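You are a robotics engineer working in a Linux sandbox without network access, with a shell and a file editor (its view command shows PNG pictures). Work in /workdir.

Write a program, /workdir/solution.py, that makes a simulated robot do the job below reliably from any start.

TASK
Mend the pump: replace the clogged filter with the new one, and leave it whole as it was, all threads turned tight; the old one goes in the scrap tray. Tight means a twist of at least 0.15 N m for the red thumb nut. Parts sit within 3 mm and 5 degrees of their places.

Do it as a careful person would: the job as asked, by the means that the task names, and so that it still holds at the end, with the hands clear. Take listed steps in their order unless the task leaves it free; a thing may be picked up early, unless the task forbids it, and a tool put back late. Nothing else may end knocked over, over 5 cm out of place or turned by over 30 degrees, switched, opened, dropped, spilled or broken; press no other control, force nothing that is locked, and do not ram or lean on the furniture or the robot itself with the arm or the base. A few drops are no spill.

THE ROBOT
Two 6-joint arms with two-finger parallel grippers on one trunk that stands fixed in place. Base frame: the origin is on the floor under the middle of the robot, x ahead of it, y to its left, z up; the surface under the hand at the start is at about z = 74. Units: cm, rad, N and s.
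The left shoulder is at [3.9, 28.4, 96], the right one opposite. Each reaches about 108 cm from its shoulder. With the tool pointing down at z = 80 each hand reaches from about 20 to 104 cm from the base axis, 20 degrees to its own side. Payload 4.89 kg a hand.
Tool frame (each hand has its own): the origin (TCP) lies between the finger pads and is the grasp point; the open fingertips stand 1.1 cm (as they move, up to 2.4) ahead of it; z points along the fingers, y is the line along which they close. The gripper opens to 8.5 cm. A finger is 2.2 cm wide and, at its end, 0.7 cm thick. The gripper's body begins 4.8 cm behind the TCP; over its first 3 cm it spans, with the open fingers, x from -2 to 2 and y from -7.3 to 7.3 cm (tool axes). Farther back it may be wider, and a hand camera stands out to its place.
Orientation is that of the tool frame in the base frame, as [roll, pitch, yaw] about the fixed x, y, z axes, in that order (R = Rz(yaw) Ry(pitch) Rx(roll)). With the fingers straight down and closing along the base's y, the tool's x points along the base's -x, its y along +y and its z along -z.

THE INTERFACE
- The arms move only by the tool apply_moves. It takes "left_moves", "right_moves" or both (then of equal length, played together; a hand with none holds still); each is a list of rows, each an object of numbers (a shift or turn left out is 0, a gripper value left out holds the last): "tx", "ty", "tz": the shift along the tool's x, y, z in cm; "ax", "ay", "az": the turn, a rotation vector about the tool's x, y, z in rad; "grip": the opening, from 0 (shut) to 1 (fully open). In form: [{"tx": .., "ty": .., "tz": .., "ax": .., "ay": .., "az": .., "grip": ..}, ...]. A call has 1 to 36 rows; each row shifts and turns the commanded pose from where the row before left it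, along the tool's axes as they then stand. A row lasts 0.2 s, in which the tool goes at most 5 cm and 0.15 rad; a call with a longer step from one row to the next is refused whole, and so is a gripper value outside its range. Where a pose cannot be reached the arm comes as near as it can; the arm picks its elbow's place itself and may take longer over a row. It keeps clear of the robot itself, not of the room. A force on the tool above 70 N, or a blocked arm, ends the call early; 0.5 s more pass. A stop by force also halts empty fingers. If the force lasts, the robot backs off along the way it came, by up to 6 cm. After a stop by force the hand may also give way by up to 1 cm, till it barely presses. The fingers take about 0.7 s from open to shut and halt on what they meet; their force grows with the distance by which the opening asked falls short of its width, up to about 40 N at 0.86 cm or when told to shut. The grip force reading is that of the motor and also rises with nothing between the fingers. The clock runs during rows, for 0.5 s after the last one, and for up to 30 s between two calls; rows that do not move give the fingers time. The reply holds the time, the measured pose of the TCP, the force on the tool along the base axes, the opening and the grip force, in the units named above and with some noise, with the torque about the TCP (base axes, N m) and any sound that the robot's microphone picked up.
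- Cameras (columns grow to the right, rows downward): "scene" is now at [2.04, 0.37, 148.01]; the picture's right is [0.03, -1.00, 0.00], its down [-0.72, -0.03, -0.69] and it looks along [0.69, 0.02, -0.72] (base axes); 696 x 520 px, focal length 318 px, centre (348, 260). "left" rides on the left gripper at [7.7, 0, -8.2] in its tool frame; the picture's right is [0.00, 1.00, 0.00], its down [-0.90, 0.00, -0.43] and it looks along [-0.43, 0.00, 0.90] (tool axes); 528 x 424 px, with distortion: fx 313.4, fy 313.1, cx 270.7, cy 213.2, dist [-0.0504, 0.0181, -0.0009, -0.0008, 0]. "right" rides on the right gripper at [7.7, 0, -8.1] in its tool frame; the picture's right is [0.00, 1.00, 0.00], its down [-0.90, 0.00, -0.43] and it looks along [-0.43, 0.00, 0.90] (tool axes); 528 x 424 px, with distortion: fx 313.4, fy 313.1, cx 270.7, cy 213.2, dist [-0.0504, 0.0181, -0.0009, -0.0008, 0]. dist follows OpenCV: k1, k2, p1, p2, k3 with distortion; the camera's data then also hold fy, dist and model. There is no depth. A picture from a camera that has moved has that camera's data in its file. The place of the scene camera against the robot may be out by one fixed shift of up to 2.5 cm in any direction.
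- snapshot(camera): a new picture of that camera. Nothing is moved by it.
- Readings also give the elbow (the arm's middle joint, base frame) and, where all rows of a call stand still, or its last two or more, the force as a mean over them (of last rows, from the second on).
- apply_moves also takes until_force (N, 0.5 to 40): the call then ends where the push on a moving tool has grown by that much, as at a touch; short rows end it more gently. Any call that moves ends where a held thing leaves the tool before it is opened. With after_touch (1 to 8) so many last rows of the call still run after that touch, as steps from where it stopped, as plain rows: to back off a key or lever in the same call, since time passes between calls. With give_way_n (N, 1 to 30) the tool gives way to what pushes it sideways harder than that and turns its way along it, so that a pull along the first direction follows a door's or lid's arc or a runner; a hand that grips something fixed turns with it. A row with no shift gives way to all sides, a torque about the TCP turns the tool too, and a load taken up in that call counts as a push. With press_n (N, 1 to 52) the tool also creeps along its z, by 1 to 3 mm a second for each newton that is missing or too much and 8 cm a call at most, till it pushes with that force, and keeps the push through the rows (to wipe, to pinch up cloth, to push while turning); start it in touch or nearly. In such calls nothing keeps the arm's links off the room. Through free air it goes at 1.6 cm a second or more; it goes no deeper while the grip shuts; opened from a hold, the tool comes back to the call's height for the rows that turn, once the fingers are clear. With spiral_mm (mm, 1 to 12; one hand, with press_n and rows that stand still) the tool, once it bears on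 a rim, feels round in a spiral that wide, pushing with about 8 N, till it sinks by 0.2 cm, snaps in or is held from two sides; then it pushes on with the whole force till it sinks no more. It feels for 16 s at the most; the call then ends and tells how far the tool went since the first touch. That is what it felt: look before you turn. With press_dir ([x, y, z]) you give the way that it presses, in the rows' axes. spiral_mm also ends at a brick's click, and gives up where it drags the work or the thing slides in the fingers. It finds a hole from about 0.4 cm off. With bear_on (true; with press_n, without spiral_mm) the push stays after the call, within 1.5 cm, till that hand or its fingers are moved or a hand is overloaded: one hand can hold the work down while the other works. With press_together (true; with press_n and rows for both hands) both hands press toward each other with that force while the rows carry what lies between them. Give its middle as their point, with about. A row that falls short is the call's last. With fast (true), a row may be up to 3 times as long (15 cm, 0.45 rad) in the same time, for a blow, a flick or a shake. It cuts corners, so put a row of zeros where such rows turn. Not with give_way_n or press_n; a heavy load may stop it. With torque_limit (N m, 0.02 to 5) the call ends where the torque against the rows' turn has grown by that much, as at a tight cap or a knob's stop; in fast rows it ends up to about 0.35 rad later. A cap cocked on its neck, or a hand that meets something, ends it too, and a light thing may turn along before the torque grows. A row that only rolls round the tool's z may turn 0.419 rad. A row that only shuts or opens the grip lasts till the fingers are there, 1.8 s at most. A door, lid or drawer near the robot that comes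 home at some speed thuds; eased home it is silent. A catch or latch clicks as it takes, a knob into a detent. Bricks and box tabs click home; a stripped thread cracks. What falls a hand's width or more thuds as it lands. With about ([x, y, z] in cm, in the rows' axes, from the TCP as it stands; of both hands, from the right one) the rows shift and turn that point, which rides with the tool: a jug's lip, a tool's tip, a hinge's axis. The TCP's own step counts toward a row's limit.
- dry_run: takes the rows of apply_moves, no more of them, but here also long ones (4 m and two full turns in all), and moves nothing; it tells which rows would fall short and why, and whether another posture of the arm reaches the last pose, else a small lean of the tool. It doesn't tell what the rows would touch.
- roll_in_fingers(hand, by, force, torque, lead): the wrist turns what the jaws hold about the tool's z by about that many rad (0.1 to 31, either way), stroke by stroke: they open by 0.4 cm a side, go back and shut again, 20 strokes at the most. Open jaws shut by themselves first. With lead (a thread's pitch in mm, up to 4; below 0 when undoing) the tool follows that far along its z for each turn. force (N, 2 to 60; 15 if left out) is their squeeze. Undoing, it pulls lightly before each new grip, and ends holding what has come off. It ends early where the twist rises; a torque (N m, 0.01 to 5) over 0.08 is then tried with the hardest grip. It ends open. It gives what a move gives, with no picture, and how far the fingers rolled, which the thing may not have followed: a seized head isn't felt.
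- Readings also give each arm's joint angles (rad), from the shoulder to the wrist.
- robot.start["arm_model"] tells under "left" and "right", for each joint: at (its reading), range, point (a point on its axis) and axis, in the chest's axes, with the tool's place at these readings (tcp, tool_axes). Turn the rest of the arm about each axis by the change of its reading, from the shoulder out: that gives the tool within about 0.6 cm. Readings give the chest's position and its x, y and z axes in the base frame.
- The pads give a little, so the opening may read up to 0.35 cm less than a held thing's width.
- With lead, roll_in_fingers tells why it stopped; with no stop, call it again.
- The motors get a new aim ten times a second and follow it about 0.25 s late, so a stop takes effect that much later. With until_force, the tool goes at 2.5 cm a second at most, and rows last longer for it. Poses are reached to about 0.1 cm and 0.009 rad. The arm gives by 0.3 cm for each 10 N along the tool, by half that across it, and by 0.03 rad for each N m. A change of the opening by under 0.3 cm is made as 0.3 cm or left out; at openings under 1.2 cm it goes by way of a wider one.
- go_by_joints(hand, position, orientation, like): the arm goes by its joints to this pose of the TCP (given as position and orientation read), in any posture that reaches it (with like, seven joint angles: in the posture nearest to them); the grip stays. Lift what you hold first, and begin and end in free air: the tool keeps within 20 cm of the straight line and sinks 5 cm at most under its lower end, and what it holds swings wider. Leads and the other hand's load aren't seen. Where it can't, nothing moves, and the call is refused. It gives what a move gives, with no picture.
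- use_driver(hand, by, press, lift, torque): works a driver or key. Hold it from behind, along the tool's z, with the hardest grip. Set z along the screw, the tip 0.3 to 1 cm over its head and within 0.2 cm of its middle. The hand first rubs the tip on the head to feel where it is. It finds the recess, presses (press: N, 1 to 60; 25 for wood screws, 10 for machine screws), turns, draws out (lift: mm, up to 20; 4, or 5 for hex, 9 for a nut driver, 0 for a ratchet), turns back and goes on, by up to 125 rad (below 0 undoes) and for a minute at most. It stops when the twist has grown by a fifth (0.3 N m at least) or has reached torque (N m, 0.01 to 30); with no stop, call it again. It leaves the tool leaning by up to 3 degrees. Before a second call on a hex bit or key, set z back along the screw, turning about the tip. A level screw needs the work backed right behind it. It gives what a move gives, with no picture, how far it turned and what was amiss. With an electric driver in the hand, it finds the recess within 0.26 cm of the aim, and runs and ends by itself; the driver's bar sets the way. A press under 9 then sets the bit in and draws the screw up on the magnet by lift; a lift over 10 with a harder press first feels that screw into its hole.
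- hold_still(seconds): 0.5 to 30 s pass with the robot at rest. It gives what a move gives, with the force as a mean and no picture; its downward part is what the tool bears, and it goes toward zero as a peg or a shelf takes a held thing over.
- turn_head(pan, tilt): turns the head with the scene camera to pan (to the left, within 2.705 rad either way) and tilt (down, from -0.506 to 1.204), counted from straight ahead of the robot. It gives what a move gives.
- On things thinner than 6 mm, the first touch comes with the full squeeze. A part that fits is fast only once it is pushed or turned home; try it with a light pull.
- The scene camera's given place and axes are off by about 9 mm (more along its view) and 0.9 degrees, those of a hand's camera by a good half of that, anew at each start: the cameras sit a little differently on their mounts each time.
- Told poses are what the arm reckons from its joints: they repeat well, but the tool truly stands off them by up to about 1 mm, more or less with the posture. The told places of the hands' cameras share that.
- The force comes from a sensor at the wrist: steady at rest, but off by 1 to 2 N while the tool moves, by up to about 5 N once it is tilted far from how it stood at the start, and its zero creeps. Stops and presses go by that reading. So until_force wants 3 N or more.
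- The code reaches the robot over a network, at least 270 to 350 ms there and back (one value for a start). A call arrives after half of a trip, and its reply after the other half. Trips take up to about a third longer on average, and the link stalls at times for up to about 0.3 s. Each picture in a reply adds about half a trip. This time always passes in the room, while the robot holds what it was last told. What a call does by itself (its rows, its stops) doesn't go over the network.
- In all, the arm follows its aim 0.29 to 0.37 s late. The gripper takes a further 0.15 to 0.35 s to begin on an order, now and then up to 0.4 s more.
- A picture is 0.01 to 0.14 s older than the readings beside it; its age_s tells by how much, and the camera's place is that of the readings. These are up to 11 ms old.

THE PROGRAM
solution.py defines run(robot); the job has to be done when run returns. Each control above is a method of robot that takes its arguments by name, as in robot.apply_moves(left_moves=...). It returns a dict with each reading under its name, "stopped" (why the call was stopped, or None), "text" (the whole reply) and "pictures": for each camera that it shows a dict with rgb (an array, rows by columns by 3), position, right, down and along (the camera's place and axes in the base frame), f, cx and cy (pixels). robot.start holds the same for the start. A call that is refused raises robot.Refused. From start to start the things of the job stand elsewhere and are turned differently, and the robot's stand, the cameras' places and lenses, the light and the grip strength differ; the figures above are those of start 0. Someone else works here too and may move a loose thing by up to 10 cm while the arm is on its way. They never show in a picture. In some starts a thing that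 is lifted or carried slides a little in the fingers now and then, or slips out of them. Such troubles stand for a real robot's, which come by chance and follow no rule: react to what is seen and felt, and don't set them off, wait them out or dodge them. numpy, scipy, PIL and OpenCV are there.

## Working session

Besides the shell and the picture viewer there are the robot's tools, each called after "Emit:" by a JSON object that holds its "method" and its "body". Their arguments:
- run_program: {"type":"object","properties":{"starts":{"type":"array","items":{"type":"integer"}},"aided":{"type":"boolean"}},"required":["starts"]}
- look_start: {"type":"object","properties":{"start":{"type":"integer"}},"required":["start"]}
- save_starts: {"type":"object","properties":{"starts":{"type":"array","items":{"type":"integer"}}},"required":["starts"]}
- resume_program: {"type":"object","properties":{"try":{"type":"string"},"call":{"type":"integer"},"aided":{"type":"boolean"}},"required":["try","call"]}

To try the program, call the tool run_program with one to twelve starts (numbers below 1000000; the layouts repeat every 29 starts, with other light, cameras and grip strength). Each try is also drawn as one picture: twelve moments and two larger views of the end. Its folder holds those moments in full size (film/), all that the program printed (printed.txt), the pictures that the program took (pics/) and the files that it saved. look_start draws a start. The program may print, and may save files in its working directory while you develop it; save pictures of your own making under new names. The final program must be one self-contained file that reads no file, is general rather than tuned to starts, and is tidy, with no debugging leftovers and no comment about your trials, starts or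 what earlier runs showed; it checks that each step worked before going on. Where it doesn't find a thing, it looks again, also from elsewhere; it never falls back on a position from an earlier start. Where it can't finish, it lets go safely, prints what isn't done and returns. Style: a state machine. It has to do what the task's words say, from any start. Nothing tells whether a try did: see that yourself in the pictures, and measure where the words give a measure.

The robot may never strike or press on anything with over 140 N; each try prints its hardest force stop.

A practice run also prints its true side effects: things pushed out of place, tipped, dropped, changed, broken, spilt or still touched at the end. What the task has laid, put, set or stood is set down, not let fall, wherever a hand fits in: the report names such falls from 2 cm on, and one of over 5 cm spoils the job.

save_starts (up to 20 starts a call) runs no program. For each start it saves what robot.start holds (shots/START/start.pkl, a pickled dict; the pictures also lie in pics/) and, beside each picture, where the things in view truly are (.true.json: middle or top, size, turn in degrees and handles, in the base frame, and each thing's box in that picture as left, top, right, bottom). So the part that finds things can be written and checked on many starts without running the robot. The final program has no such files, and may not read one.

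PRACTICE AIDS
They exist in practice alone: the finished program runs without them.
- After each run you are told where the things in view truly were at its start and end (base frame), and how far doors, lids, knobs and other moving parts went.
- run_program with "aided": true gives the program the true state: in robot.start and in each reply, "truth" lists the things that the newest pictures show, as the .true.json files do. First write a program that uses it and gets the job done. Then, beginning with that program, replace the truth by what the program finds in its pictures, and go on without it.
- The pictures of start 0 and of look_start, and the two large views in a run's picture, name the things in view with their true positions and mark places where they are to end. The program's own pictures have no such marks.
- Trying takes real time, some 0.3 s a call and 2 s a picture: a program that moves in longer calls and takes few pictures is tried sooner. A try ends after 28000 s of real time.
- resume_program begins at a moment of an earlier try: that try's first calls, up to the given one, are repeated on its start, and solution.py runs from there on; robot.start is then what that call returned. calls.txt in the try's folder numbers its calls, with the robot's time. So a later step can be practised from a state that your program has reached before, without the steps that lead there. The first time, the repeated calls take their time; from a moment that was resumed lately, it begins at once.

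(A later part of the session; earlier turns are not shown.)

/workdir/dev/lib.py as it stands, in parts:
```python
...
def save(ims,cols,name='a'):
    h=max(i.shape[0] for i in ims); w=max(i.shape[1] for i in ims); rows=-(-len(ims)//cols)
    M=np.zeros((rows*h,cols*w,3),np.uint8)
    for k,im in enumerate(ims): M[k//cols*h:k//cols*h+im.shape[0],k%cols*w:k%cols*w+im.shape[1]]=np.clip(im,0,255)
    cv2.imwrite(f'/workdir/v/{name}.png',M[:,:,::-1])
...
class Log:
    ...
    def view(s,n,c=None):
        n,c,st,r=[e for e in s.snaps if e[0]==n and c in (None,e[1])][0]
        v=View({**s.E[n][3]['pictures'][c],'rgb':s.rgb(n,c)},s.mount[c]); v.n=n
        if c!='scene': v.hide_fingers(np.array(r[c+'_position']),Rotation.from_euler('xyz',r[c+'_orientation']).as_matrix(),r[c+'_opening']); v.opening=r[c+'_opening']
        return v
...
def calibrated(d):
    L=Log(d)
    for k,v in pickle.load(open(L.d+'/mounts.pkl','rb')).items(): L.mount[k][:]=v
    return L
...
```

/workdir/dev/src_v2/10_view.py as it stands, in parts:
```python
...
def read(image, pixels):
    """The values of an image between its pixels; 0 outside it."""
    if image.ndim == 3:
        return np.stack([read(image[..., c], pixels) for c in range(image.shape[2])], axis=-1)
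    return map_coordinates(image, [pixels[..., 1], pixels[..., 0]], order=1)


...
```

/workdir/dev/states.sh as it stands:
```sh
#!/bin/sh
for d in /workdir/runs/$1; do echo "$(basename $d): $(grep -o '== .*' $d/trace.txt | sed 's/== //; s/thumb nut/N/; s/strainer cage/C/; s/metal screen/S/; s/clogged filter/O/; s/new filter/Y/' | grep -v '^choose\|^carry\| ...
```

```bash
cd /workdir && for s in 18 19 23 24; do dev/states.sh "022_start$s" 1500; done; cat dev/drops.py; cat dev/wrap.py
```

```text
022_start18: unscrew:Nx7 pN fC DROP lost:C fC pC fS pS fO scrap:O DROP lost:O search:O fO look_again:O fO look_again:O fO look_again:O fO look_again:O fO look_again:O fO look_again:O fO look_again:O fO look_again:O fO look_again:O fO look_again:O fO look_again:O fO look_again:O fO look_again:O fO look_again:O fO look_again:O fO look_again:O fO look_again:O fO look_again:O fO look_again:O fO look_again:O fO look_again:O fO look_again:O fO look_again:O give_up:O 
022_start19: unscrew:Nx7 pN fC pC DROP lost:C search:C fC hemmed_in:C look_again:C search:C fC look_again:C fC look_again:C search:C give_up:C 
022_start23: unscrew:Nx7 pN fC pC fS pS fO scrap:O fY tY fS DROP lost:S search:S fS tS fC DROP lost:C search:C fC lost:C search:C fCx2 lost:C fC back_off:C search:C fC tC fN tN DROP lost:N search:N fN pN fN DROP lost:N search:N fN look_again:N fN look_again:N fN look_again:N fN look_again:N fN look_again:N fN look_again:N fN look_again:N fN look_again:N fN look_again:N fN look_again:N fN look_again:N fN look_again:N fN look_again:N fN look_again:N fN look_again:N fN look_again:N fN look_again:N fN look_again:N fN look_again:N fN look_again:N fN look_again:N give_up:N 
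022_start24: unscrew:Nx7 pN DROP lost:N search:N fN pN fC pC fS pS fO align_helper:O fO scrap:O DROP lost:O search:O fOx2 pO back_off:O pO back_off:Ox2 pO back_off:O pO back_off:Ox11 pO back_off:O pO back_off:O pO back_off:O pO back_off:O pO back_off:O pO back_off:O pO back_off:O give_up:O 

# ---- dev: let parts fall at a random moment of a carry
_M = [None]; _D = dict(at=None, gone=0.0, n=0, grip=None, seen=Counter())
_init = Mender.__init__
def _i(self, robot): _init(self, robot); _M[0] = self; _D['rng'] = np.random.default_rng(int(robot.start['left_position'][0] * 100) + SALT)
Mender.__init__ = _i
_follow2 = Arm.follow
def _drop(self, poses, grips=(), **limits):
    m = _M[0]
    if len(grips): _D['grip'] = grips[-1]
    if not m.hold or round(m.robot.start['left_position'][0], 2) in SPARED: _D['at'] = None; return _follow2(self, poses, grips, **limits)
    if _D['at'] is None:
        _D['gone'] = 0.0; _D['at'] = _D['rng'].uniform(3, 28) if _D['rng'].random() < CHANCE and _D['n'] < MOST and not m.bench.fallen else 1e9
    path = _D['gone'] + np.cumsum(np.linalg.norm(np.diff([self.aim] + [p for p, _ in poses], axis=0), axis=1))
    _D['gone'] = path[-1]
    if limits or path[-1] < _D['at']: return _follow2(self, poses, grips, **limits)
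    k = max(int(np.argmax(path >= _D['at'])) - 1, 0); g = _D['grip']; _D['at'] = 1e9; _D['n'] += 1
    some = (list(poses) + [poses[-1]] * 3)[:k + 3]
    with suppress(Slipped): _follow2(self, some, [g] * k + [self.opening + 1.6])
    _log('== DROP', m.part.name, self.place - m.bench.pump)
    with suppress(Slipped): _follow2(self, [(self.aim, self.aim_axes)], [g])
    raise Slipped
Arm.follow = _drop


# ---- dev wrapper
import pickle as _pickle, time as _time, traceback as _tb
_run = run
class _Rec:
    def __init__(s, robot):
        s._r = robot; s.start = robot.start; s.Refused = robot.Refused; s._f = open('log.pkl', 'wb'); s._n = 0; s.t = 0
        s._put('start', {}, robot.start)
    def _put(s, name, kw, r):
        q = dict(r); q['pictures'] = {c: {k: v for k, v in p.items() if k != 'rgb'} for c, p in (r.get('pictures') or {}).items()}
        s.t = r.get('time_s', s.t)
        _pickle.dump((s._n, name, kw, q, _STATE[0]), s._f); s._f.flush(); s._n += 1
    def __getattr__(s, name):
        def call(**kw):
            r = getattr(s._r, name)(**kw); s._put(name, kw, r); return r
        return call
_STATE = ['']; _REC = [None]
def _log(*a):
    with open('trace.txt', 'a') as f: print(f'#{_REC[0]._n-1} {_REC[0].t:.0f}s', *a, file=f)
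np.set_printoptions(suppress=True, precision=2, linewidth=200)
def _show(v):
    try: return _show1(v)
    except Exception: return '?'
def _show1(v):
    if isinstance(v, Sighting): return f'<{v.pose[:3]}{"" if v.tilt == 0 else v.axis} s{v.support:.2f} d{v.detail:.1f} v{v.in_view:.2f} c{v.colour:.2f}>'
    if isinstance(v, Grasp): return f'grasp yaw{v.yaw:.2f} tilt{v.tilt} lie{v.lie:.1f} gap{v.gap:.1f}'
    if isinstance(v, Part): return v.name
    if isinstance(v, View): return 'view'
    if isinstance(v, Arm): return v.side
    if isinstance(v, (float, np.floating)): return f'{v:.2f}'
    if isinstance(v, (tuple, list)): return '(' + ','.join(map(_show, v)) + ')'
    if isinstance(v, np.ndarray) and v.size > 9: return 'array'
    if isinstance(v, np.ndarray): return str(v.ravel())
    return getattr(v, '__name__', None) or str(v)
def _trace(cls, name, state=False):
    f = getattr(cls, name, None)
    if f is None: return
    def g(self, *a, **k):
        if state:
            _STATE[0] = name + ':' + (self.part.name if getattr(self, 'part', None) else ''); _log('==', _STATE[0])
            with open('mounts.pkl', 'wb') as m: _pickle.dump({x.side: x.mount_error for x in self.arms}, m)
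        try: r = f(self, *a, **k)
        except Exception as e: _log('  ', name, 'raised', repr(e)[:200]); raise
        if not state: _log('  ', name, '' if name == 'note' else _show(a), '->', _show(r), *([self.place] if cls is Arm else []))
        return r
    g.__name__ = name; setattr(cls, name, g)
for _n in 'survey gauge take_stock choose look_again hemmed_in make_room unscrew fetch align_helper carry park scrap thread seat lost screw tighten inspect search back_off retire give_up right'.split(): _trace(Mender, _n, True)
for _n in 'approach free_spot straddle_nut close_on comes_off look_closely'.split(): _trace(Mender, _n)
_trace(Bench, 'sightings'); _trace(Bench, 'leads')
def _tracef(name):
    f = globals()[name]
    def g(*a, **k):
        r = f(*a, **k)
        if not _STATE[0].startswith('gauge'): _log('  ', name, '->', _show(r), *([(r.place - a[0].tool[0]) @ a[0].tool[1] - [0, 0, a[1].grip_height]] if r and name == 'find_held' else []))
        return r
    globals()[name] = g
_tracef('find_held'); _tracef('locate')
for _n in 'feel_down settle'.split(): _trace(Arm, _n)
_follow = Arm.follow
def _f(self, *a, **k):
    try: return _follow(self, *a, **k)
    finally:
        with open('aims.txt', 'a') as f: print(_REC[0]._n - 1, *self.aim.round(3), round(self.yaw, 3), file=f)
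Arm.follow = _f
def run(robot):
    _REC[0] = _Rec(robot); t = _time.time()
    try: _run(_REC[0])
    except Exception: _log(_tb.format_exc()); print(_tb.format_exc()[-200:])
    _log('end real', round(_time.time() - t), 'cpu', round(_time.process_time()))
```

```bash
cd /workdir; cat src/10_view.py src/20_round.py
```

```text
# ---------------------------------------------------------------- pictures

def read(image, pixels):
    """The values of an image between its pixels; 0 outside it."""
    if image.ndim == 3:
        return np.stack([read(image[..., c], pixels) for c in range(image.shape[2])], axis=-1)
    return map_coordinates(image, [pixels[..., 1], pixels[..., 0]], order=1)


def hued(colours):
    """Colours with their brightness played down: shadows and highlights change little else."""
    return 1.55 * colours - 1.1 * colours.mean(axis=-1, keepdims=True)


class View:
    """A picture with its camera. mount_error (a turn and a shift, in the camera's axes) is shared
    by all pictures of one camera, so that a calibration holds for the earlier ones too."""

    def __init__(self, picture, mount_error):
        self.rgb = np.asarray(picture["rgb"], np.float32)
        self.focal = np.array([picture["f"], picture.get("fy", picture["f"])], float)
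        self.centre = np.array([picture["cx"], picture["cy"]], float)
        self.dist = np.array(picture.get("dist", np.zeros(5)), float)
        self.told_place = np.array(picture["position"], float)
        axes = np.column_stack([picture[key] for key in ("right", "down", "along")])
        self.told_axes = Rotation.from_matrix(axes).as_matrix()
        self.mount_error = mount_error
        self.tool = None
        self.clear = np.ones(self.rgb.shape[:2], np.float32)
        self.masks = {}

    @cached_property
    def edges(self):
        """The colour gradient's three products, for each pixel."""
        shades = cv2.GaussianBlur(hued(np.log(self.rgb + 30)), (0, 0), 1.0)
        across, down = (cv2.Sobel(shades, -1, a, 1 - a) / 8 for a in (1, 0))
        return np.stack([(across * across).sum(2), (across * down).sum(2), (down * down).sum(2)], axis=-1)

    def hide_fingers(self, place, axes, opening):
        """Note the pose of the hand that took the picture and blank out its fingers."""
        self.tool = (place, axes)
        for box in finger_boxes(opening):
            self.hide(place + np.array(list(product(*box.T))) @ axes.T)

    def hide(self, points):
        """Blank out a convex body, given by points on it."""
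        ahead = points[(points - self.place) @ self.axes[:, 2] > 0.5]
        if len(ahead) > 2:
            cv2.fillConvexPoly(self.clear, cv2.convexHull(self.project(ahead).astype(np.int32)), 0.0)

    def without(self, bodies):
        """A copy in which those bodies are blanked out."""
        other = copy(self)
        other.clear = self.clear.copy()
        for points in bodies:
            other.hide(points)
        return other

    @property
    def place(self):
        return self.told_place + self.told_axes @ self.mount_error[3:]

    @property
    def axes(self):
        return self.told_axes @ turned(self.mount_error[:3])

    def project(self, points):
        """The pixels of points; those behind or far beside the camera land outside the picture."""
        local = (points - self.place) @ self.axes
        depth = np.maximum(local[..., 2], 1e-3)
        x, y = np.clip(local[..., 0] / depth, -2, 2), np.clip(local[..., 1] / depth, -2, 2)
        k1, k2, p1, p2, k3 = self.dist
        r2 = x * x + y * y
        gain = 1 + r2 * (k1 + r2 * (k2 + r2 * k3))
        u = x * gain + 2 * p1 * x * y + p2 * (r2 + 2 * x * x)
        v = y * gain + 2 * p2 * x * y + p1 * (r2 + 2 * y * y)
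        return np.stack([u, v], axis=-1) * self.focal + self.centre

    def rays(self, pixels):
        flat = (np.reshape(pixels, (-1, 1, 2)) - self.centre) / self.focal
        flat = cv2.undistortPoints(flat, np.eye(3), self.dist)[:, 0]
        return np.column_stack([flat, np.ones(len(flat))]) @ self.axes.T

    def on_plane(self, pixels, point, normal=UP):
        """Where the rays of pixels meet a plane."""
        rays = self.rays(pixels)
        return self.place + rays * ((point - self.place) @ normal / (rays @ normal))[:, None]

    def pixel_size(self, point):
        return float(np.linalg.norm(point - self.place) / self.focal[0])

    def sample(self, image, points):
        return read(image, self.project(points))

    def shows(self, points):
        return self.sample(self.clear, points) > 0.99

    def mask(self, colour):
        """1 where the picture has that colour, else 0."""
        if not self.masks:
            hsv = cv2.cvtColor(cv2.GaussianBlur(self.rgb, (0, 0), 0.8) / 255, cv2.COLOR_RGB2HSV)
            hue, value = hsv[..., 0], hsv[..., 2]
            vivid = hsv[..., 1] * value / (value + 0.08)
            self.masks.update({
                "red": ((hue < 15) | (hue > 315)) & (vivid > np.where(value > 0.7, 0.07, 0.14)),
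                "brown": (hue > 12) & (hue < np.where(value > 0.6, 48, 80)) & (abs(vivid - 0.35) < 0.26) | (value < 0.1),
                "yellow": (hue > np.where(vivid > 0.55, 34, 42)) & (hue < 95) & (vivid > 0.12) & (value > 0.1),
                "teal": (hue > 140) & (hue < 204) & (vivid > 0.08),
                "blue": (hue > 204) & (hue < 250) & (vivid > 0.35),
                "plain": vivid < np.where(abs(hue - 180) < 35, 0.2, 0.34),
                "dark": value < 0.25,
                "vivid": vivid,
            })
        return self.masks[colour].astype(np.float32)

    def coloured(self, colour, points):
        """For each point, 1 if it is seen in that colour."""
        return self.sample(self.mask(colour) * self.clear, points)

    def share(self, colour, points):
        """What share of the points in view has that colour."""
        return self.coloured(colour, points).sum() / max(self.sample(self.clear, points).sum(), 1)


# ---------------------------------------------------------------- finding round parts
# A part's pose is seven numbers: its place, its axis, and the turn of its lobes.

LEVEL, SHIFTED, SWUNG, FREE = (0, 1), (0, 1, 2), (0, 1, 3, 4), (0, 1, 2, 3, 4)
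FINE = 150  # points on a rim in a fit


@dataclass
class Sighting:
    pose: np.ndarray
    support: float        # the share of the outline in view that lies on an edge
    detail: float         # the same for the rings alone
    in_view: float        # the share of the outline that is in view
    colour: float         # the share of the face that has the part's colour
    edge: np.ndarray      # for each point of the outline the edge's pixel,
    across: np.ndarray    # the direction across the edge
    good: np.ndarray      # and whether the two agree

    @property
    def place(self):
        return self.pose[:3].copy()

    @property
    def axis(self):
        return unit(self.pose[3:6])

    @property
    def tilt(self):
        return float(np.arccos(self.axis[2]))

    @property
    def merit(self):
        return self.support + 0.3 * self.detail

    @property
    def sure(self):
        return self.support > 0.55 and self.in_view > 0.35 and self.colour > 0.55


def poses_of(places, axes):
    places, axes = np.broadcast_arrays(places, axes)
    return np.concatenate([places, axes, np.zeros_like(places[..., :1])], axis=-1).reshape(-1, 7)


@lru_cache(maxsize=None)
def outline(part, count):
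    """Points on a part's circles: their angles, radii, heights, and the sides (1 or -1) that show them."""
    circles = [(count, part.radius, part.face, 1), (count, part.radius, 0.0, -1)]
    circles += [(count // 5, *ring, side) for side, rings in ((1, part.rings), (-1, part.under)) for ring in rings]
    return np.array([(2 * np.pi * i / n, *rest) for n, *rest in circles for i in range(n)]).T


def outline_points(part, poses, count, advance=0.0):
    """The outline's points at these poses, the directions outward from the axis, and the axis."""
    angles, radii, heights, _ = outline(part, count)
    angles, poses = angles + advance, np.asarray(poses, float)[..., None, :]
    axis = unit(poses[..., 3:6])
    first = unit(np.cross([0.0, 0.8, 0.6], axis))
    outward = first * np.cos(angles)[:, None] + np.cross(axis, first) * np.sin(angles)[:, None]
    lobes = part.lobes * (radii == part.radius) * np.cos(10 * (angles - poses[..., 6]))
    reach = outward * (radii + lobes)[..., None]
    if any(part.squash):
        reach -= (reach @ unit(np.array(part.squash)))[..., None] * part.squash
    return poses[..., :3] + reach + axis * (heights - part.face)[:, None], outward, axis


def face_points(part, pose):
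    rim = outline_points(part, pose, 30)[0][:30] - pose[:3]
    return pose[:3] + np.concatenate([rim * scale for scale in (0.55, 0.7, 0.85)])


def outline_pixels(view, part, poses, count):
    """The outline in the picture, the outward directions across it, which points can be seen, and
    which must: a rim between two faces of one colour need not show."""
    _, radii, heights, sides = outline(part, count)
    points, outward, axis = outline_points(part, poses, count)
    pixels, sight = view.project(points), unit(view.place - points)
    along = unit(view.project(outline_points(part, poses, count, 0.01)[0]) - pixels + 1e-12)
    above, wall, rim = (sight * axis).sum(axis=-1), (sight * outward).sum(axis=-1) > 0, radii == part.radius
    sunk = np.where(sides > 0, part.face - heights, heights)
    end = above * sides > np.where(rim, 0.0, np.maximum(sunk / np.hypot(sunk, part.radius), 0.3))
    must = np.where(rim, end != wall, end)
    can = must | (rim & end & (part.face > 1))
    return pixels, along[..., ::-1] * [-1, 1] * np.sign(above)[..., None], can, must


def outline_scores(view, part, poses):
    """For each pose, how well the picture's edges follow the outline."""
    count, scores, edges = 45 if part.lobes else 30, [], view.edges * view.clear[..., None]
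    for some in np.array_split(poses, len(poses) // 3000 + 1):
        pixels, across, can, _ = outline_pixels(view, part, some, count)
        xx, xy, yy = np.moveaxis(read(edges, pixels), -1, 0)
        u, v = np.moveaxis(across, -1, 0)
        crossing = xx * u * u + 2 * xy * u * v + yy * v * v
        edge = np.maximum(np.sqrt(abs(crossing)) - 2 * np.sqrt(abs(xx + yy - crossing)), 0)
        scores.append(np.average(edge / (edge + 0.06), axis=1, weights=can))
    return np.concatenate(scores)


def nearest_edges(view, pixels, across, spread):
    """The edge next to each pixel, searched along across, whether there is one, and whether it is in view."""
    steps = np.arange(-5, 5.01, 0.25)
    lines = pixels[:, None] + across[:, None] * steps[:, None]
    colours = read(view.rgb, lines)
    change = gaussian_filter1d(colours, 2.5, axis=1, order=1, mode="nearest") * 4
    slope = np.linalg.norm(hued(change), axis=2)
    peaks = (slope[:, 1:-1] >= slope[:, :-2]) & (slope[:, 1:-1] > slope[:, 2:])
    best = np.argmax(peaks * np.sqrt(slope[:, 1:-1]) * np.exp(-0.5 * (steps[1:-1] / spread) ** 2), axis=1) + 1
    rows = np.arange(len(pixels))
    before, top, after = slope[rows, best - 1], slope[rows, best], slope[rows, best + 1]
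    offset = steps[best] + 0.25 * np.clip(0.5 * (before - after) / (before - 2 * top + after - 1e-9), -0.5, 0.5)
    in_view = read(view.clear, lines[:, 14:27]).min(axis=1) > 0.99
    strong = np.linalg.norm(change[rows, best], axis=1) > 1.5 + 0.015 * colours[rows, best].mean(axis=1)
    return pixels + across * offset[:, None], in_view & strong & peaks[rows, best - 1], in_view


def fit_outline(view, part, pose, free=LEVEL):
    """Settle a nearly right pose on the picture's edges, changing only the numbers named in free.
    Where the height is given, the rims may swell or shrink a little, as blur and glare make them."""
    rim = outline(part, FINE)[1] == part.radius
    swells, swell = rim * (2 not in free), 0.0
    pose, free = np.array(pose, float), list(free) + ([6] if part.lobes else [])

    def misfit(values):
        pose[free] = values[:-1]
        return ((view.project(outline_points(part, pose, FINE)[0]) - edge) * across).sum(axis=1) + values[-1] * swells

    for spread in (2.5, 1.5, 1.2):
        pixels, across, can, must = outline_pixels(view, part, pose, FINE)
        edge, found, in_view = nearest_edges(view, pixels + across * (swell * swells)[:, None], across, spread)
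        found &= can
        start, scale = np.append(pose[free], swell), [0.05] * len(free) + [0.5]
        values = start + least_squares(lambda change: np.append(misfit(start + change) * found, change), 0 * start,
                                       loss="cauchy", f_scale=0.4, x_scale=scale, max_nfev=15).x
        swell = values[-1] = np.clip(values[-1], -1.5, 2.5)
        good = found & (abs(misfit(values)) < 1.0)
    expected = must | good
    colour = view.share(part.colour, face_points(part, pose))
    support, detail = ((good & some).sum() / max((in_view & expected & some).sum(), 1) for some in (can, ~rim))
    return Sighting(pose, support, detail, in_view[expected].mean(), colour, edge, across, good)


def best_fits(view, part, poses, free, most=4):
    """Fits that start from the likeliest of many poses, the best first."""
    if part.lobes and free != SWUNG:
        poses = np.concatenate([poses + turn * np.eye(7)[6] for turn in np.arange(4) * np.pi / 20])
    scores, fits = outline_scores(view, part, poses), []
    floor = max(0.1, 0.6 * scores.max())
    while len(fits) < most and scores.max() > floor:
        best = poses[np.argmax(scores)]
        fits.append(fit_outline(view, part, best, free))
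        scores[np.linalg.norm((poses - best)[:, :6] * [1, 1, 1, 3, 3, 3], axis=1) < 0.5] = 0
    merit = [fit.merit + outline_scores(view, part, fit.pose[None])[0] for fit in fits]
    return [fits[i] for i in np.argsort(merit)[::-1]]


def lying_fits(view, part, middle, reach, tilt=0.0, free=LEVEL):
    """Fits of the part within reach of middle and at its height, with its axis tilted by tilt."""
    cell = float(np.clip((2.4 if tilt == ON_SIDE else 1.2) * view.pixel_size(middle), reach / 200, 0.25))
    grid = level_grid(middle, reach + part.radius, cell)
    distance = np.linalg.norm(level_grid(np.zeros(3), part.radius, cell), axis=-1) / part.radius
    ring = (distance < 0.1 if tilt == ON_SIDE else abs(distance - 0.68) < 0.22).astype(np.float32)
    coloured = cv2.filter2D(view.coloured(part.colour, grid), -1, ring / ring.sum())
    shown = cv2.filter2D(view.shows(grid).astype(np.float32), -1, ring / ring.sum())
    places = grid[(coloured > 0.5 * shown) & (shown > 0.3) & (np.linalg.norm(grid - middle, axis=-1) <= reach)]
    if not len(places):
        return []
    if tilt == ON_SIDE:
        fits = best_fits(view, part, poses_of(places[:, None], spokes(48)), SWUNG)
        return [right_way_round(view, fit) for fit in fits] if part is CAGE else fits
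    return best_fits(view, part, poses_of(places, np.cos(tilt) * UP), free)


def right_way_round(view, fit):
    """The cage on its side has the same outline either way round, but its open end shows the slats within."""
    middle = fit.place - CAGE.face / 2 * fit.axis
    near = fit.axis * np.sign((view.place - middle) @ fit.axis)
    line = middle + CAGE.face / 2 * near + np.outer(np.linspace(-0.6, 0.6, 25) * CAGE.radius, np.cross(near, UP))
    striped = np.percentile(abs(np.diff(np.log(view.sample(view.rgb, line).mean(axis=1) + 30))), 75) > 0.12
    axis = -near if striped else near
    return replace(fit, pose=poses_of(middle + CAGE.face / 2 * axis, axis)[0])


def locate(view, part, middle, reach, free=LEVEL):
    """The part standing upright within reach of middle, or None."""
    return next((fit for fit in lying_fits(view, part, middle, reach, free=free) if fit.sure), None)


def find_nut(view, z):
    """Roughly where the nut sits on the whole pump: red on a plain disc, with the board round it."""
    count, _, stats, middles = cv2.connectedComponentsWithStats((view.mask("red") * view.clear).astype(np.uint8))
    best, best_score = None, 0.0
    for blob in range(1, count):
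        if view.rays(middles[blob])[0, 2] > -0.2:
            continue
        place = view.on_plane(middles[blob], z * UP)[0]
        depth = (place - view.place) @ view.axes[:, 2]
        area = stats[blob, cv2.CC_STAT_AREA] * (depth / view.focal[0]) ** 2
        if not (2.5 < area < 22 and 30 < np.hypot(*place[:2]) < 110):
            continue
        cage = view.coloured("plain", place - NUT.height * UP + 2.3 * spokes(24)).mean()
        body = max(view.coloured("blue", place - drop * UP + 2.7 * spokes(24)).mean() for drop in (6, 7.5, 9))
        board = view.coloured("teal", place - 12 * UP + 10 * spokes(24)).mean()
        if cage > 0.4 and board > 0.15 and cage + body + board > best_score:
            best, best_score = place, cage + body + board
    return best


def calibrate(views, place):
    """Fit a hand camera's mount error, and the middle of the cage's top, to views of the whole pump
    from several sides. Returns that place, or None if the views do not agree. How high the camera
    sits on an upright tool cannot be told in this way and is left as it is."""
    mount, place = views[0].mount_error, np.array(place, float)
    upward = UP @ views[0].told_axes
    height, spread = upward @ mount[3:], np.array([0.008] * 3 + [0.4] * 3 + [0.001])

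    def misfit(values):
        mount[:] = values[:6]
        errors = [np.append(mount, upward @ mount[3:] - height) / spread * 0.4] * 10
        for view, part, rise, fit in fits:
            points = outline_points(part, np.append(values[6:] + rise * UP, fit.pose[3:]), FINE)[0]
            error = ((view.project(points) - fit.edge) * fit.across).sum(axis=1)[fit.good]
            errors.append(error - 0.8 * error.mean())  # blur and glare swell an outline all round
        return np.concatenate(errors)

    for first in (True, False):
        fits = []
        for view in views:
            guess = find_nut(view, place[2] + 1.0) if first else place
            for part, rise in ((replace(CAGE, rings=(), face=0.0), 0.0), (NUT, NUT.face)):
                if guess is not None:
                    fit = locate(view, part, at_height(guess, place[2] + rise), 0.8 if first else 0.2, SHIFTED)
                    fits += [(view, part, rise, fit)] if fit else []
        if len({id(entry[0]) for entry in fits}) < max(2, len(views) - 2):
            return None
        result = least_squares(misfit, np.append(mount, place), loss="soft_l1", f_scale=0.5, x_scale="jac")
        errors, place = misfit(result.x), result.x[6:]
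    return place if np.median(abs(errors)) < 0.6 else None


def find_held(view, part):
    """The part between the fingers, where it can have slid along the pads or swung, or None."""
    place, axes = view.tool
    ahead = part.grip_height
    slides = np.array(list(product(np.arange(-0.9, 0.91, 0.1), (-0.08, 0.08), ahead + np.arange(-1.2, 1.21, 0.3),
                                   np.arange(-0.36, 0.37, 0.09))))
    normals = np.outer(np.sin(slides[:, 3]), axes[:, 0]) - np.outer(np.cos(slides[:, 3]), axes[:, 2])
    for fit in best_fits(view, part, poses_of(place + slides[:, :3] @ axes.T, normals), FREE):
        x, y, z = (fit.place - place) @ axes
        if fit.sure and abs(x) < 1.5 and abs(y) < 0.6 and abs(z - ahead) < 1.8:
            return fit
    return None
```

```bash
cd /workdir && grep -n "DROP" runs/022_start18/trace.txt; awk '/DROP clogged/{f=1} f' runs/022_start18/trace.txt | head -40 | cut -c1-330; echo ......; awk '/DROP thumb/{f++} f>=2' runs/022_start23/trace.txt | head -36 | cut -c1-330
```

```text
45:#84 171s == DROP strainer cage [-0.02  0.03 16.99]
85:#147 280s == DROP clogged filter [-3.06 10.43 16.95]
#147 280s == DROP clogged filter [-3.06 10.43 16.95]
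#148 282s    scrap raised Slipped()
#148 282s == carry:clogged filter
#148 282s == lost:clogged filter
#150 284s    locate -> None
#150 284s    locate -> None
#150 284s    locate -> None
#150 284s    sightings (view,clogged filter,[70.48 -7.01 74.84],2.89,(0.00,1.57)) -> ()
#150 284s == choose:clogged filter
#150 284s == search:clogged filter
#156 292s    sightings (view,clogged filter,[70.48 -7.01 74.84],50,(0.00)) -> (<[57.5   4.73 77.04] s0.99 d1.0 v1.00 c1.00>)
#156 292s    leads (view,clogged filter) -> ((2.16,[57.5   4.73 77.04]))
#156 292s    sightings (view,clogged filter,[70.48 -7.01 74.84],50,(0.00)) -> (<[57.48  4.75 77.04] s0.97 d0.8 v0.76 c1.00>)
#156 292s    leads (view,clogged filter) -> ((1.79,[57.48  4.75 77.04]),(0.74,[57.98  4.49 75.94]),(0.51,[77.98 21.99 75.94]),(0.39,[68.98 21.74 75.94]))
#156 292s    sightings (view,clogged filter,[70.48 -7.01 74.84],50,(0.00)) -> (<[57.48  4.77 77.04] s1.00 d1.0 v1.00 c1.00>,<[57.06  5.23 76.14] s1.00 d1.0 v1.00 c1.00>,<[57.06  5.23 76.14] s1.00 d1.0 v1.00 c1.00>)
#156 292s    leads (view,clogged filter) -> ((2.20,[57.48  4.77 77.04]),(2.20,[57.06  5.23 76.14]),(2.20,[57.06  5.23 76.14]),(0.57,[71.98 21.74 75.94]),(0.51,[63.23 21.74 75.94]),(0.47,[80.98 21.74 75.94]))
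#158 300s    sightings (view,clogged filter,[57.48  4.77 77.04],5.00,(0.00,1.57)) -> (<[57.46  4.78 77.04] s1.00 d1.0 v1.00 c1.00>)
#158 300s    look_closely (clogged filter,[57.48  4.77 77.04]) -> True
#158 300s == choose:clogged filter
#158 300s == fetch:clogged filter
#158 300s    approach (clogged filter,[57.46  4.78 77.04  0.    0.    1.    0.  ]) -> (right,grasp yaw0.70 tilt0.0 lie0.0 gap1.9)
#160 308s    sightings (view,clogged filter,[57.46  4.78 77.04],5.00,(0.00,1.57)) -> ()
#160 308s == look_again:clogged filter
#162 311s    sightings (view,clogged filter,[57.46  4.78 77.04],5.00,(0.00,1.57)) -> (<[57.43  4.76 77.04] s0.98 d0.9 v1.00 c1.00>)
#162 311s    look_closely (clogged filter,[57.46  4.78 77.04]) -> True
#162 311s == fetch:clogged filter
#162 311s    approach (clogged filter,[57.43  4.76 77.04  0.    0.    1.    0.  ]) -> (right,grasp yaw0.70 tilt0.0 lie0.0 gap1.8)
#164 318s    sightings (view,clogged filter,[57.43  4.76 77.04],5.00,(0.00,1.57)) -> ()
#164 318s == look_again:clogged filter
#166 321s    sightings (view,clogged filter,[57.43  4.76 77.04],5.00,(0.00,1.57)) -> (<[57.44  4.78 77.04] s0.99 d1.0 v1.00 c1.00>)
#166 321s    look_closely (clogged filter,[57.43  4.76 77.04]) -> True
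#166 321s == fetch:clogged filter
#166 321s    approach (clogged filter,[57.44  4.78 77.04  0.    0.    1.    0.  ]) -> (right,grasp yaw0.70 tilt0.0 lie0.0 gap1.8)
#168 329s    sightings (view,clogged filter,[57.44  4.78 77.04],5.00,(0.00,1.57)) -> ()
#168 329s == look_again:clogged filter
#170 332s    sightings (view,clogged filter,[57.44  4.78 77.04],5.00,(0.00,1.57)) -> (<[57.42  4.76 77.04] s1.00 d1.0 v1.00 c1.00>)
#170 332s    look_closely (clogged filter,[57.44  4.78 77.04]) -> True
#170 332s == fetch:clogged filter
#170 332s    approach (clogged filter,[57.42  4.76 77.04  0.    0.    1.    0.  ]) -> (right,grasp yaw0.70 tilt0.0 lie0.0 gap1.8)
#172 340s    sightings (view,clogged filter,[57.42  4.76 77.04],5.00,(0.00,1.57)) -> ()
......
#342 679s == DROP thumb nut [-9.03 -3.13  9.82]
#343 680s    carry raised Slipped()
#343 680s == carry:thumb nut
#344 682s == lost:thumb nut
#346 684s    locate -> None
#346 684s    locate -> None
#346 684s    locate -> None
#346 684s    sightings (view,thumb nut,[70.56 -6.92 74.86],2.89,(0.00,1.57)) -> ()
#346 684s == choose:thumb nut
#346 684s == search:thumb nut
#352 693s    sightings (view,thumb nut,[70.56 -6.92 74.86],50,(0.00)) -> (<[ 61.76 -10.17  76.26] s0.95 d1.0 v1.00 c1.00>)
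#352 693s    leads (view,thumb nut) -> ((1.94,[ 61.76 -10.17  76.26]),(1.00,[ 61.31 -10.17  75.56]),(0.38,[59.81 18.83 75.56]),(0.37,[68.81  8.83 75.56]))
#352 693s    sightings (view,thumb nut,[70.56 -6.92 74.86],50,(0.00)) -> (<[ 61.75 -10.22  76.26] s1.00 d1.0 v1.00 c1.00>)
#352 693s    leads (view,thumb nut) -> ((2.20,[ 61.75 -10.22  76.26]),(1.00,[ 61.56 -10.42  75.56]),(0.38,[69.31 18.58 75.56]),(0.34,[69.06  9.08 75.56]))
#352 693s    sightings (view,thumb nut,[70.56 -6.92 74.86],50,(0.00)) -> (<[ 61.76 -10.11  76.26] s0.84 d1.0 v1.00 c1.00>)
#352 693s    leads (view,thumb nut) -> ((1.48,[ 61.76 -10.11  76.26]),(1.00,[ 61.31 -10.17  75.56]),(0.44,[68.06  8.83 75.56]),(0.35,[59.56  9.33 75.56]))
#354 698s    sightings (view,thumb nut,[ 61.75 -10.22  76.26],5.00,(0.00,1.57)) -> (<[ 61.69 -10.24  76.26] s0.83 d1.0 v1.00 c1.00>)
#354 698s    look_closely (thumb nut,[ 61.75 -10.22  76.26]) -> True
#354 698s == choose:thumb nut
#354 698s == fetch:thumb nut
#354 698s    approach (thumb nut,[ 61.69 -10.24  76.26   0.     0.     1.     0.52]) -> (right,grasp yaw-0.16 tilt0.0 lie0.0 gap2.5)
#356 703s    sightings (view,thumb nut,[ 61.69 -10.24  76.26],5.00,(0.00,1.57)) -> ()
#356 703s == look_again:thumb nut
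#358 707s    sightings (view,thumb nut,[ 61.69 -10.24  76.26],5.00,(0.00,1.57)) -> (<[ 61.65 -10.24  76.26] s0.81 d1.0 v1.00 c1.00>)
#358 707s    look_closely (thumb nut,[ 61.69 -10.24  76.26]) -> True
#358 707s == fetch:thumb nut
#358 707s    approach (thumb nut,[ 61.65 -10.24  76.26   0.     0.     1.     0.53]) -> (right,grasp yaw-0.16 tilt0.0 lie0.0 gap2.5)
#360 712s    sightings (view,thumb nut,[ 61.65 -10.24  76.26],5.00,(0.00,1.57)) -> ()
#360 712s == look_again:thumb nut
#362 715s    sightings (view,thumb nut,[ 61.65 -10.24  76.26],5.00,(0.00,1.57)) -> (<[ 61.68 -10.23  76.26] s0.81 d1.0 v1.00 c1.00>)
#362 715s    look_closely (thumb nut,[ 61.65 -10.24  76.26]) -> True
#362 715s == fetch:thumb nut
#362 715s    approach (thumb nut,[ 61.68 -10.23  76.26   0.     0.     1.     0.53]) -> (right,grasp yaw-0.16 tilt0.0 lie0.0 gap2.5)
#364 720s    sightings (view,thumb nut,[ 61.68 -10.23  76.26],5.00,(0.00,1.57)) -> ()
#364 720s == look_again:thumb nut
#366 724s    sightings (view,thumb nut,[ 61.68 -10.23  76.26],5.00,(0.00,1.57)) -> (<[ 61.67 -10.22  76.26] s0.83 d1.0 v1.00 c1.00>)
```

```bash
cd /workdir && cat dev/lib.py | head -90; ls runs/022_start18/pics | sed -n '1,200p' | tr '\n' ' ' | cut -c1-1500; cat dev/why.py
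```

```text
import re,glob,json,pickle,sys,os,time
exec(''.join(open(f).read() for f in sorted(glob.glob('/workdir/src/*.py'))))
np.set_printoptions(suppress=True,precision=3,linewidth=200)
def pic(path):
    c=json.load(open(path[:-4]+'.json')); c['rgb']=cv2.imread(path)[:,:,::-1]; return c
def pk(path):
    r=pickle.load(open(path,'rb')); return list(r['pictures'].values())[0], {t['name']:t for t in r.get('truth',[]) if 'centre' in t}
def shot(s):
    d=pickle.load(open(f'/workdir/shots/{s}/start.pkl','rb')); T={}
    for c in ('scene','left','right'):
        for t in json.load(open(f'/workdir/shots/{s}/pics/000_{c}.true.json'))['things']:
            if 'centre' in t: T[t['name']]=t
    return d,T
def save(ims,cols,name='a'):
    h=max(i.shape[0] for i in ims); w=max(i.shape[1] for i in ims); rows=-(-len(ims)//cols)
    M=np.zeros((rows*h,cols*w,3),np.uint8)
    for k,im in enumerate(ims): M[k//cols*h:k//cols*h+im.shape[0],k%cols*w:k%cols*w+im.shape[1]]=np.clip(im,0,255)
    cv2.imwrite(f'/workdir/v/{name}.png',M[:,:,::-1])
def oldviews(s):
    m=np.zeros(6); V=[]
    for i in range(6):
        r=pickle.load(open(f'/workdir/runs/010_start{s}/v{i}.pkl','rb')); v=View(list(r['pictures'].values())[0],m); v.hide_fingers(*r['pose'],8.5); V.append(v)
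    T={}
    for i in range(6): T.update(pk(f'/workdir/runs/010_start{s}/v{i}.pkl')[1])
    return V,T
def draw(v,part,fit,size=300):
    c=v.project(fit.place); r=part.radius/v.pixel_size(fit.place)*1.45; k=size/2/r
    A=np.array([[k,0,size/2-k*c[0]],[0,k,size/2-k*c[1]]])
    im=cv2.warpAffine(v.rgb+(1-v.clear[...,None])*np.float32([0,0,50]),A,(size,size),flags=cv2.INTER_CUBIC)
    for p in v.project(outline_points(part,fit.pose,60)[0]): cv2.circle(im,tuple(np.round(A@[*p,1]).astype(int)),1,(255,0,255),-1)
    for p in fit.edge[fit.good]: cv2.circle(im,tuple(np.round(A@[*p,1]).astype(int)),1,(0,255,0),-1)
    return im

def resid(v,part,f):
    e=((f.edge-v.project(outline_points(part,f.pose,FINE)[0]))*f.across).sum(1)*v.pixel_size(f.place); o=outline(part,FINE); out=''
    key=o[1]*10+o[2]
    for k in sorted(set(key),reverse=True):
        m=(key==k)&f.good; out+=f' [{m.sum()} {e[m].mean() if m.any() else 0:.3f}]'
    return out
def startviews(d):
    V={c:View(p,np.zeros(6)) for c,p in d['pictures'].items()}
    for h in ('left','right'): V[h].hide_fingers(np.array(d[h+'_position']),Rotation.from_euler('xyz',d[h+'_orientation']).as_matrix(),8.5)
    return V
def leaf_err(L,T):
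    if L is None or 'pump leaflet' not in T: return None if L is None else ('?',L.origin,np.degrees(np.arctan2(L.axes[1,0],L.axes[0,0])).round())
    t=T['pump leaflet']; c=L.origin+L.axes@[-9.65,0,13.1]
    return (c-t['centre']).round(1), round((np.degrees(np.arctan2(L.axes[1,0],L.axes[0,0]))+90-t['yaw']+180)%360-180,1), round(np.degrees(np.arccos(L.axes[2,2])),1)
class Log:
    """entries: n,name,kw,reply,state ; views by n"""
    def __init__(s,d):
        s.d=d=d if d.startswith('/') else glob.glob(f'/workdir/runs/{d}')[0]; s.E=[]; f=open(d+'/log.pkl','rb')
        while True:
            try: s.E.append(pickle.load(f))
            except Exception: break
        s.mount={c:np.zeros(6) for c in ('scene','left','right')}; s.T={}; s.snaps=[]; last=None
        for n,name,kw,r,st in s.E:
            for t in r.get('truth') or []:
                if 'centre' in t: s.T.setdefault(t['name'],t)
            if 'left_position' in r: last=r
            for c in r['pictures']: s.snaps.append((n,c,st,last))
    def truth(s,n): return {t['name']:t for t in s.E[n][3].get('truth') or [] if 'centre' in t}
    def rgb(s,n,c): return cv2.imread(sorted(glob.glob(f'{s.d}/pics/*_{c}.png'),key=lambda f:int(os.path.basename(f).split('_')[0]))[[e[0] for e in s.snaps if e[1]==c].index(n)])[:,:,::-1]
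    def view(s,n,c=None):
        n,c,st,r=[e for e in s.snaps if e[0]==n and c in (None,e[1])][0]
        v=View({**s.E[n][3]['pictures'][c],'rgb':s.rgb(n,c)},s.mount[c]); v.n=n
        if c!='scene': v.hide_fingers(np.array(r[c+'_position']),Rotation.from_euler('xyz',r[c+'_orientation']).as_matrix(),r[c+'_opening']); v.opening=r[c+'_opening']
        return v
    def hand(s): return [s.view(n,c) for n,c,_,_ in s.snaps if n and c!='scene']
    def scene(s): return [s.view(n,c) for n,c,_,_ in s.snaps if c=='scene']
class End(Exception): pass
class Fake:
    class Refused(Exception): pass
    def __init__(s,L,upto=10**9): s.L,s.n,s.upto=L,0,min(upto,len(L.E)-1); s.start=s.reply()
    def reply(s):
        r=dict(s.L.E[s.n][3]); r['pictures']={c:{**p,'rgb':s.L.rgb(s.n,c)} for c,p in r['pictures'].items()}; return r
    def __getattr__(s,name):
        def call(**kw):
            if s.n>=s.upto or s.L.E[s.n+1][1]!=name: raise End(s.n)
            s.n+=1; return s.reply()
        return call
def replay(L,upto=10**9):
    m=Mender(Fake(L,upto))
    try: m.run()
    except End as e:
        if e.args[0]<min(upto,len(L.E)-1): print('diverged at',e)
    for a in m.arms: L.mount[a.side][:]=a.mount_error
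    return m
def calibrated(d):
    L=Log(d)
    for k,v in pickle.load(open(L.d+'/mounts.pkl','rb')).items(): L.mount[k][:]=v
000_left.json 000_left.png 000_right.json 000_right.png 000_scene.json 000_scene.png 006_scene.json 006_scene.png 011_right.json 011_right.png 013_right.json 013_right.png 016_right.json 016_right.png 018_right.json 018_right.png 021_right.json 021_right.png 023_right.json 023_right.png 032_right.json 032_right.png 040_right.json 040_right.png 047_right.json 047_right.png 054_right.json 054_right.png 061_right.json 061_right.png 068_right.json 068_right.png 074_right.json 074_right.png 082_right.json 082_right.png 084_right.json 084_right.png 092_right.json 092_right.png 112_right.json 112_right.png 130_right.json 130_right.png 132_right.json 132_right.png 139_right.json 139_right.png 151_right.json 151_right.png 154_right.json 154_right.png 161_right.json 161_right.png 180_right.json 180_right.png 184_right.json 184_right.png 186_right.json 186_right.png 188_right.json 188_right.png 191_right.json 191_right.png 193_right.json 193_right.png 196_right.json 196_right.png 198_right.json 198_right.png 200_right.json 200_right.png 202_right.json 202_right.png 205_right.json 205_right.png 207_right.json 207_right.png 209_right.json 209_right.png 211_right.json 211_right.png 214_right.json 214_right.png 216_right.json 216_right.png 218_right.json 218_right.png 220_right.json 220_right.png 223_right.json 223_right.png 225_right.json 225_right.png 227_right.json 227_right.png 229_right.json 229_right.png 232_right.json 232_right.png 234_right.json 234_right.png 236_right.json 236_righ
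exec(open('/workdir/dev/lib.py').read())
# why.py run:call:part ...
P={'N':NUT,'C':CAGE,'S':SCREEN,'O':OLD,'Y':NEW}; ims=[]
for a in sys.argv[1:]:
    run,n,k=a.split(':'); L=calibrated(run); n=int(n); part=P[k]; v=L.view(n)
    t=L.truth(n)['red thumb nut' if k=='N' else part.name]; p=at_height(t['centre'],t['foot_top_z'][0]+part.face-.05)
    F=lying_fits(v,part,p+[.13,.07,0],1.0); f=F[0] if F else fit_outline(v,part,poses_of(p,UP)[0]); ar=f.place+(part.radius+1.2)*spokes(36)
    print(a,len(F),(f.place-p).round(2),f's{f.support:.2f} d{f.detail:.2f} v{f.in_view:.2f} c{f.colour:.2f} teal {v.share("teal",ar):.2f} same {v.share(part.colour,ar):.2f}')
    ims.append(draw(v,part,f,300))
save(ims,3)
```

```bash
cd /workdir && cat > /tmp/a.py <<'E'
exec(open('/workdir/dev/lib.py').read())
ims=[]
for run,ns in (('022_start18',(158,160)),('022_start23',(354,356))):
    L=calibrated(run)
    for n in ns: ims.append(L.view(n).rgb)
save(ims,2)
E
OMP_NUM_THREADS=1 python3 /tmp/a.py
```

```text
(no output)
```

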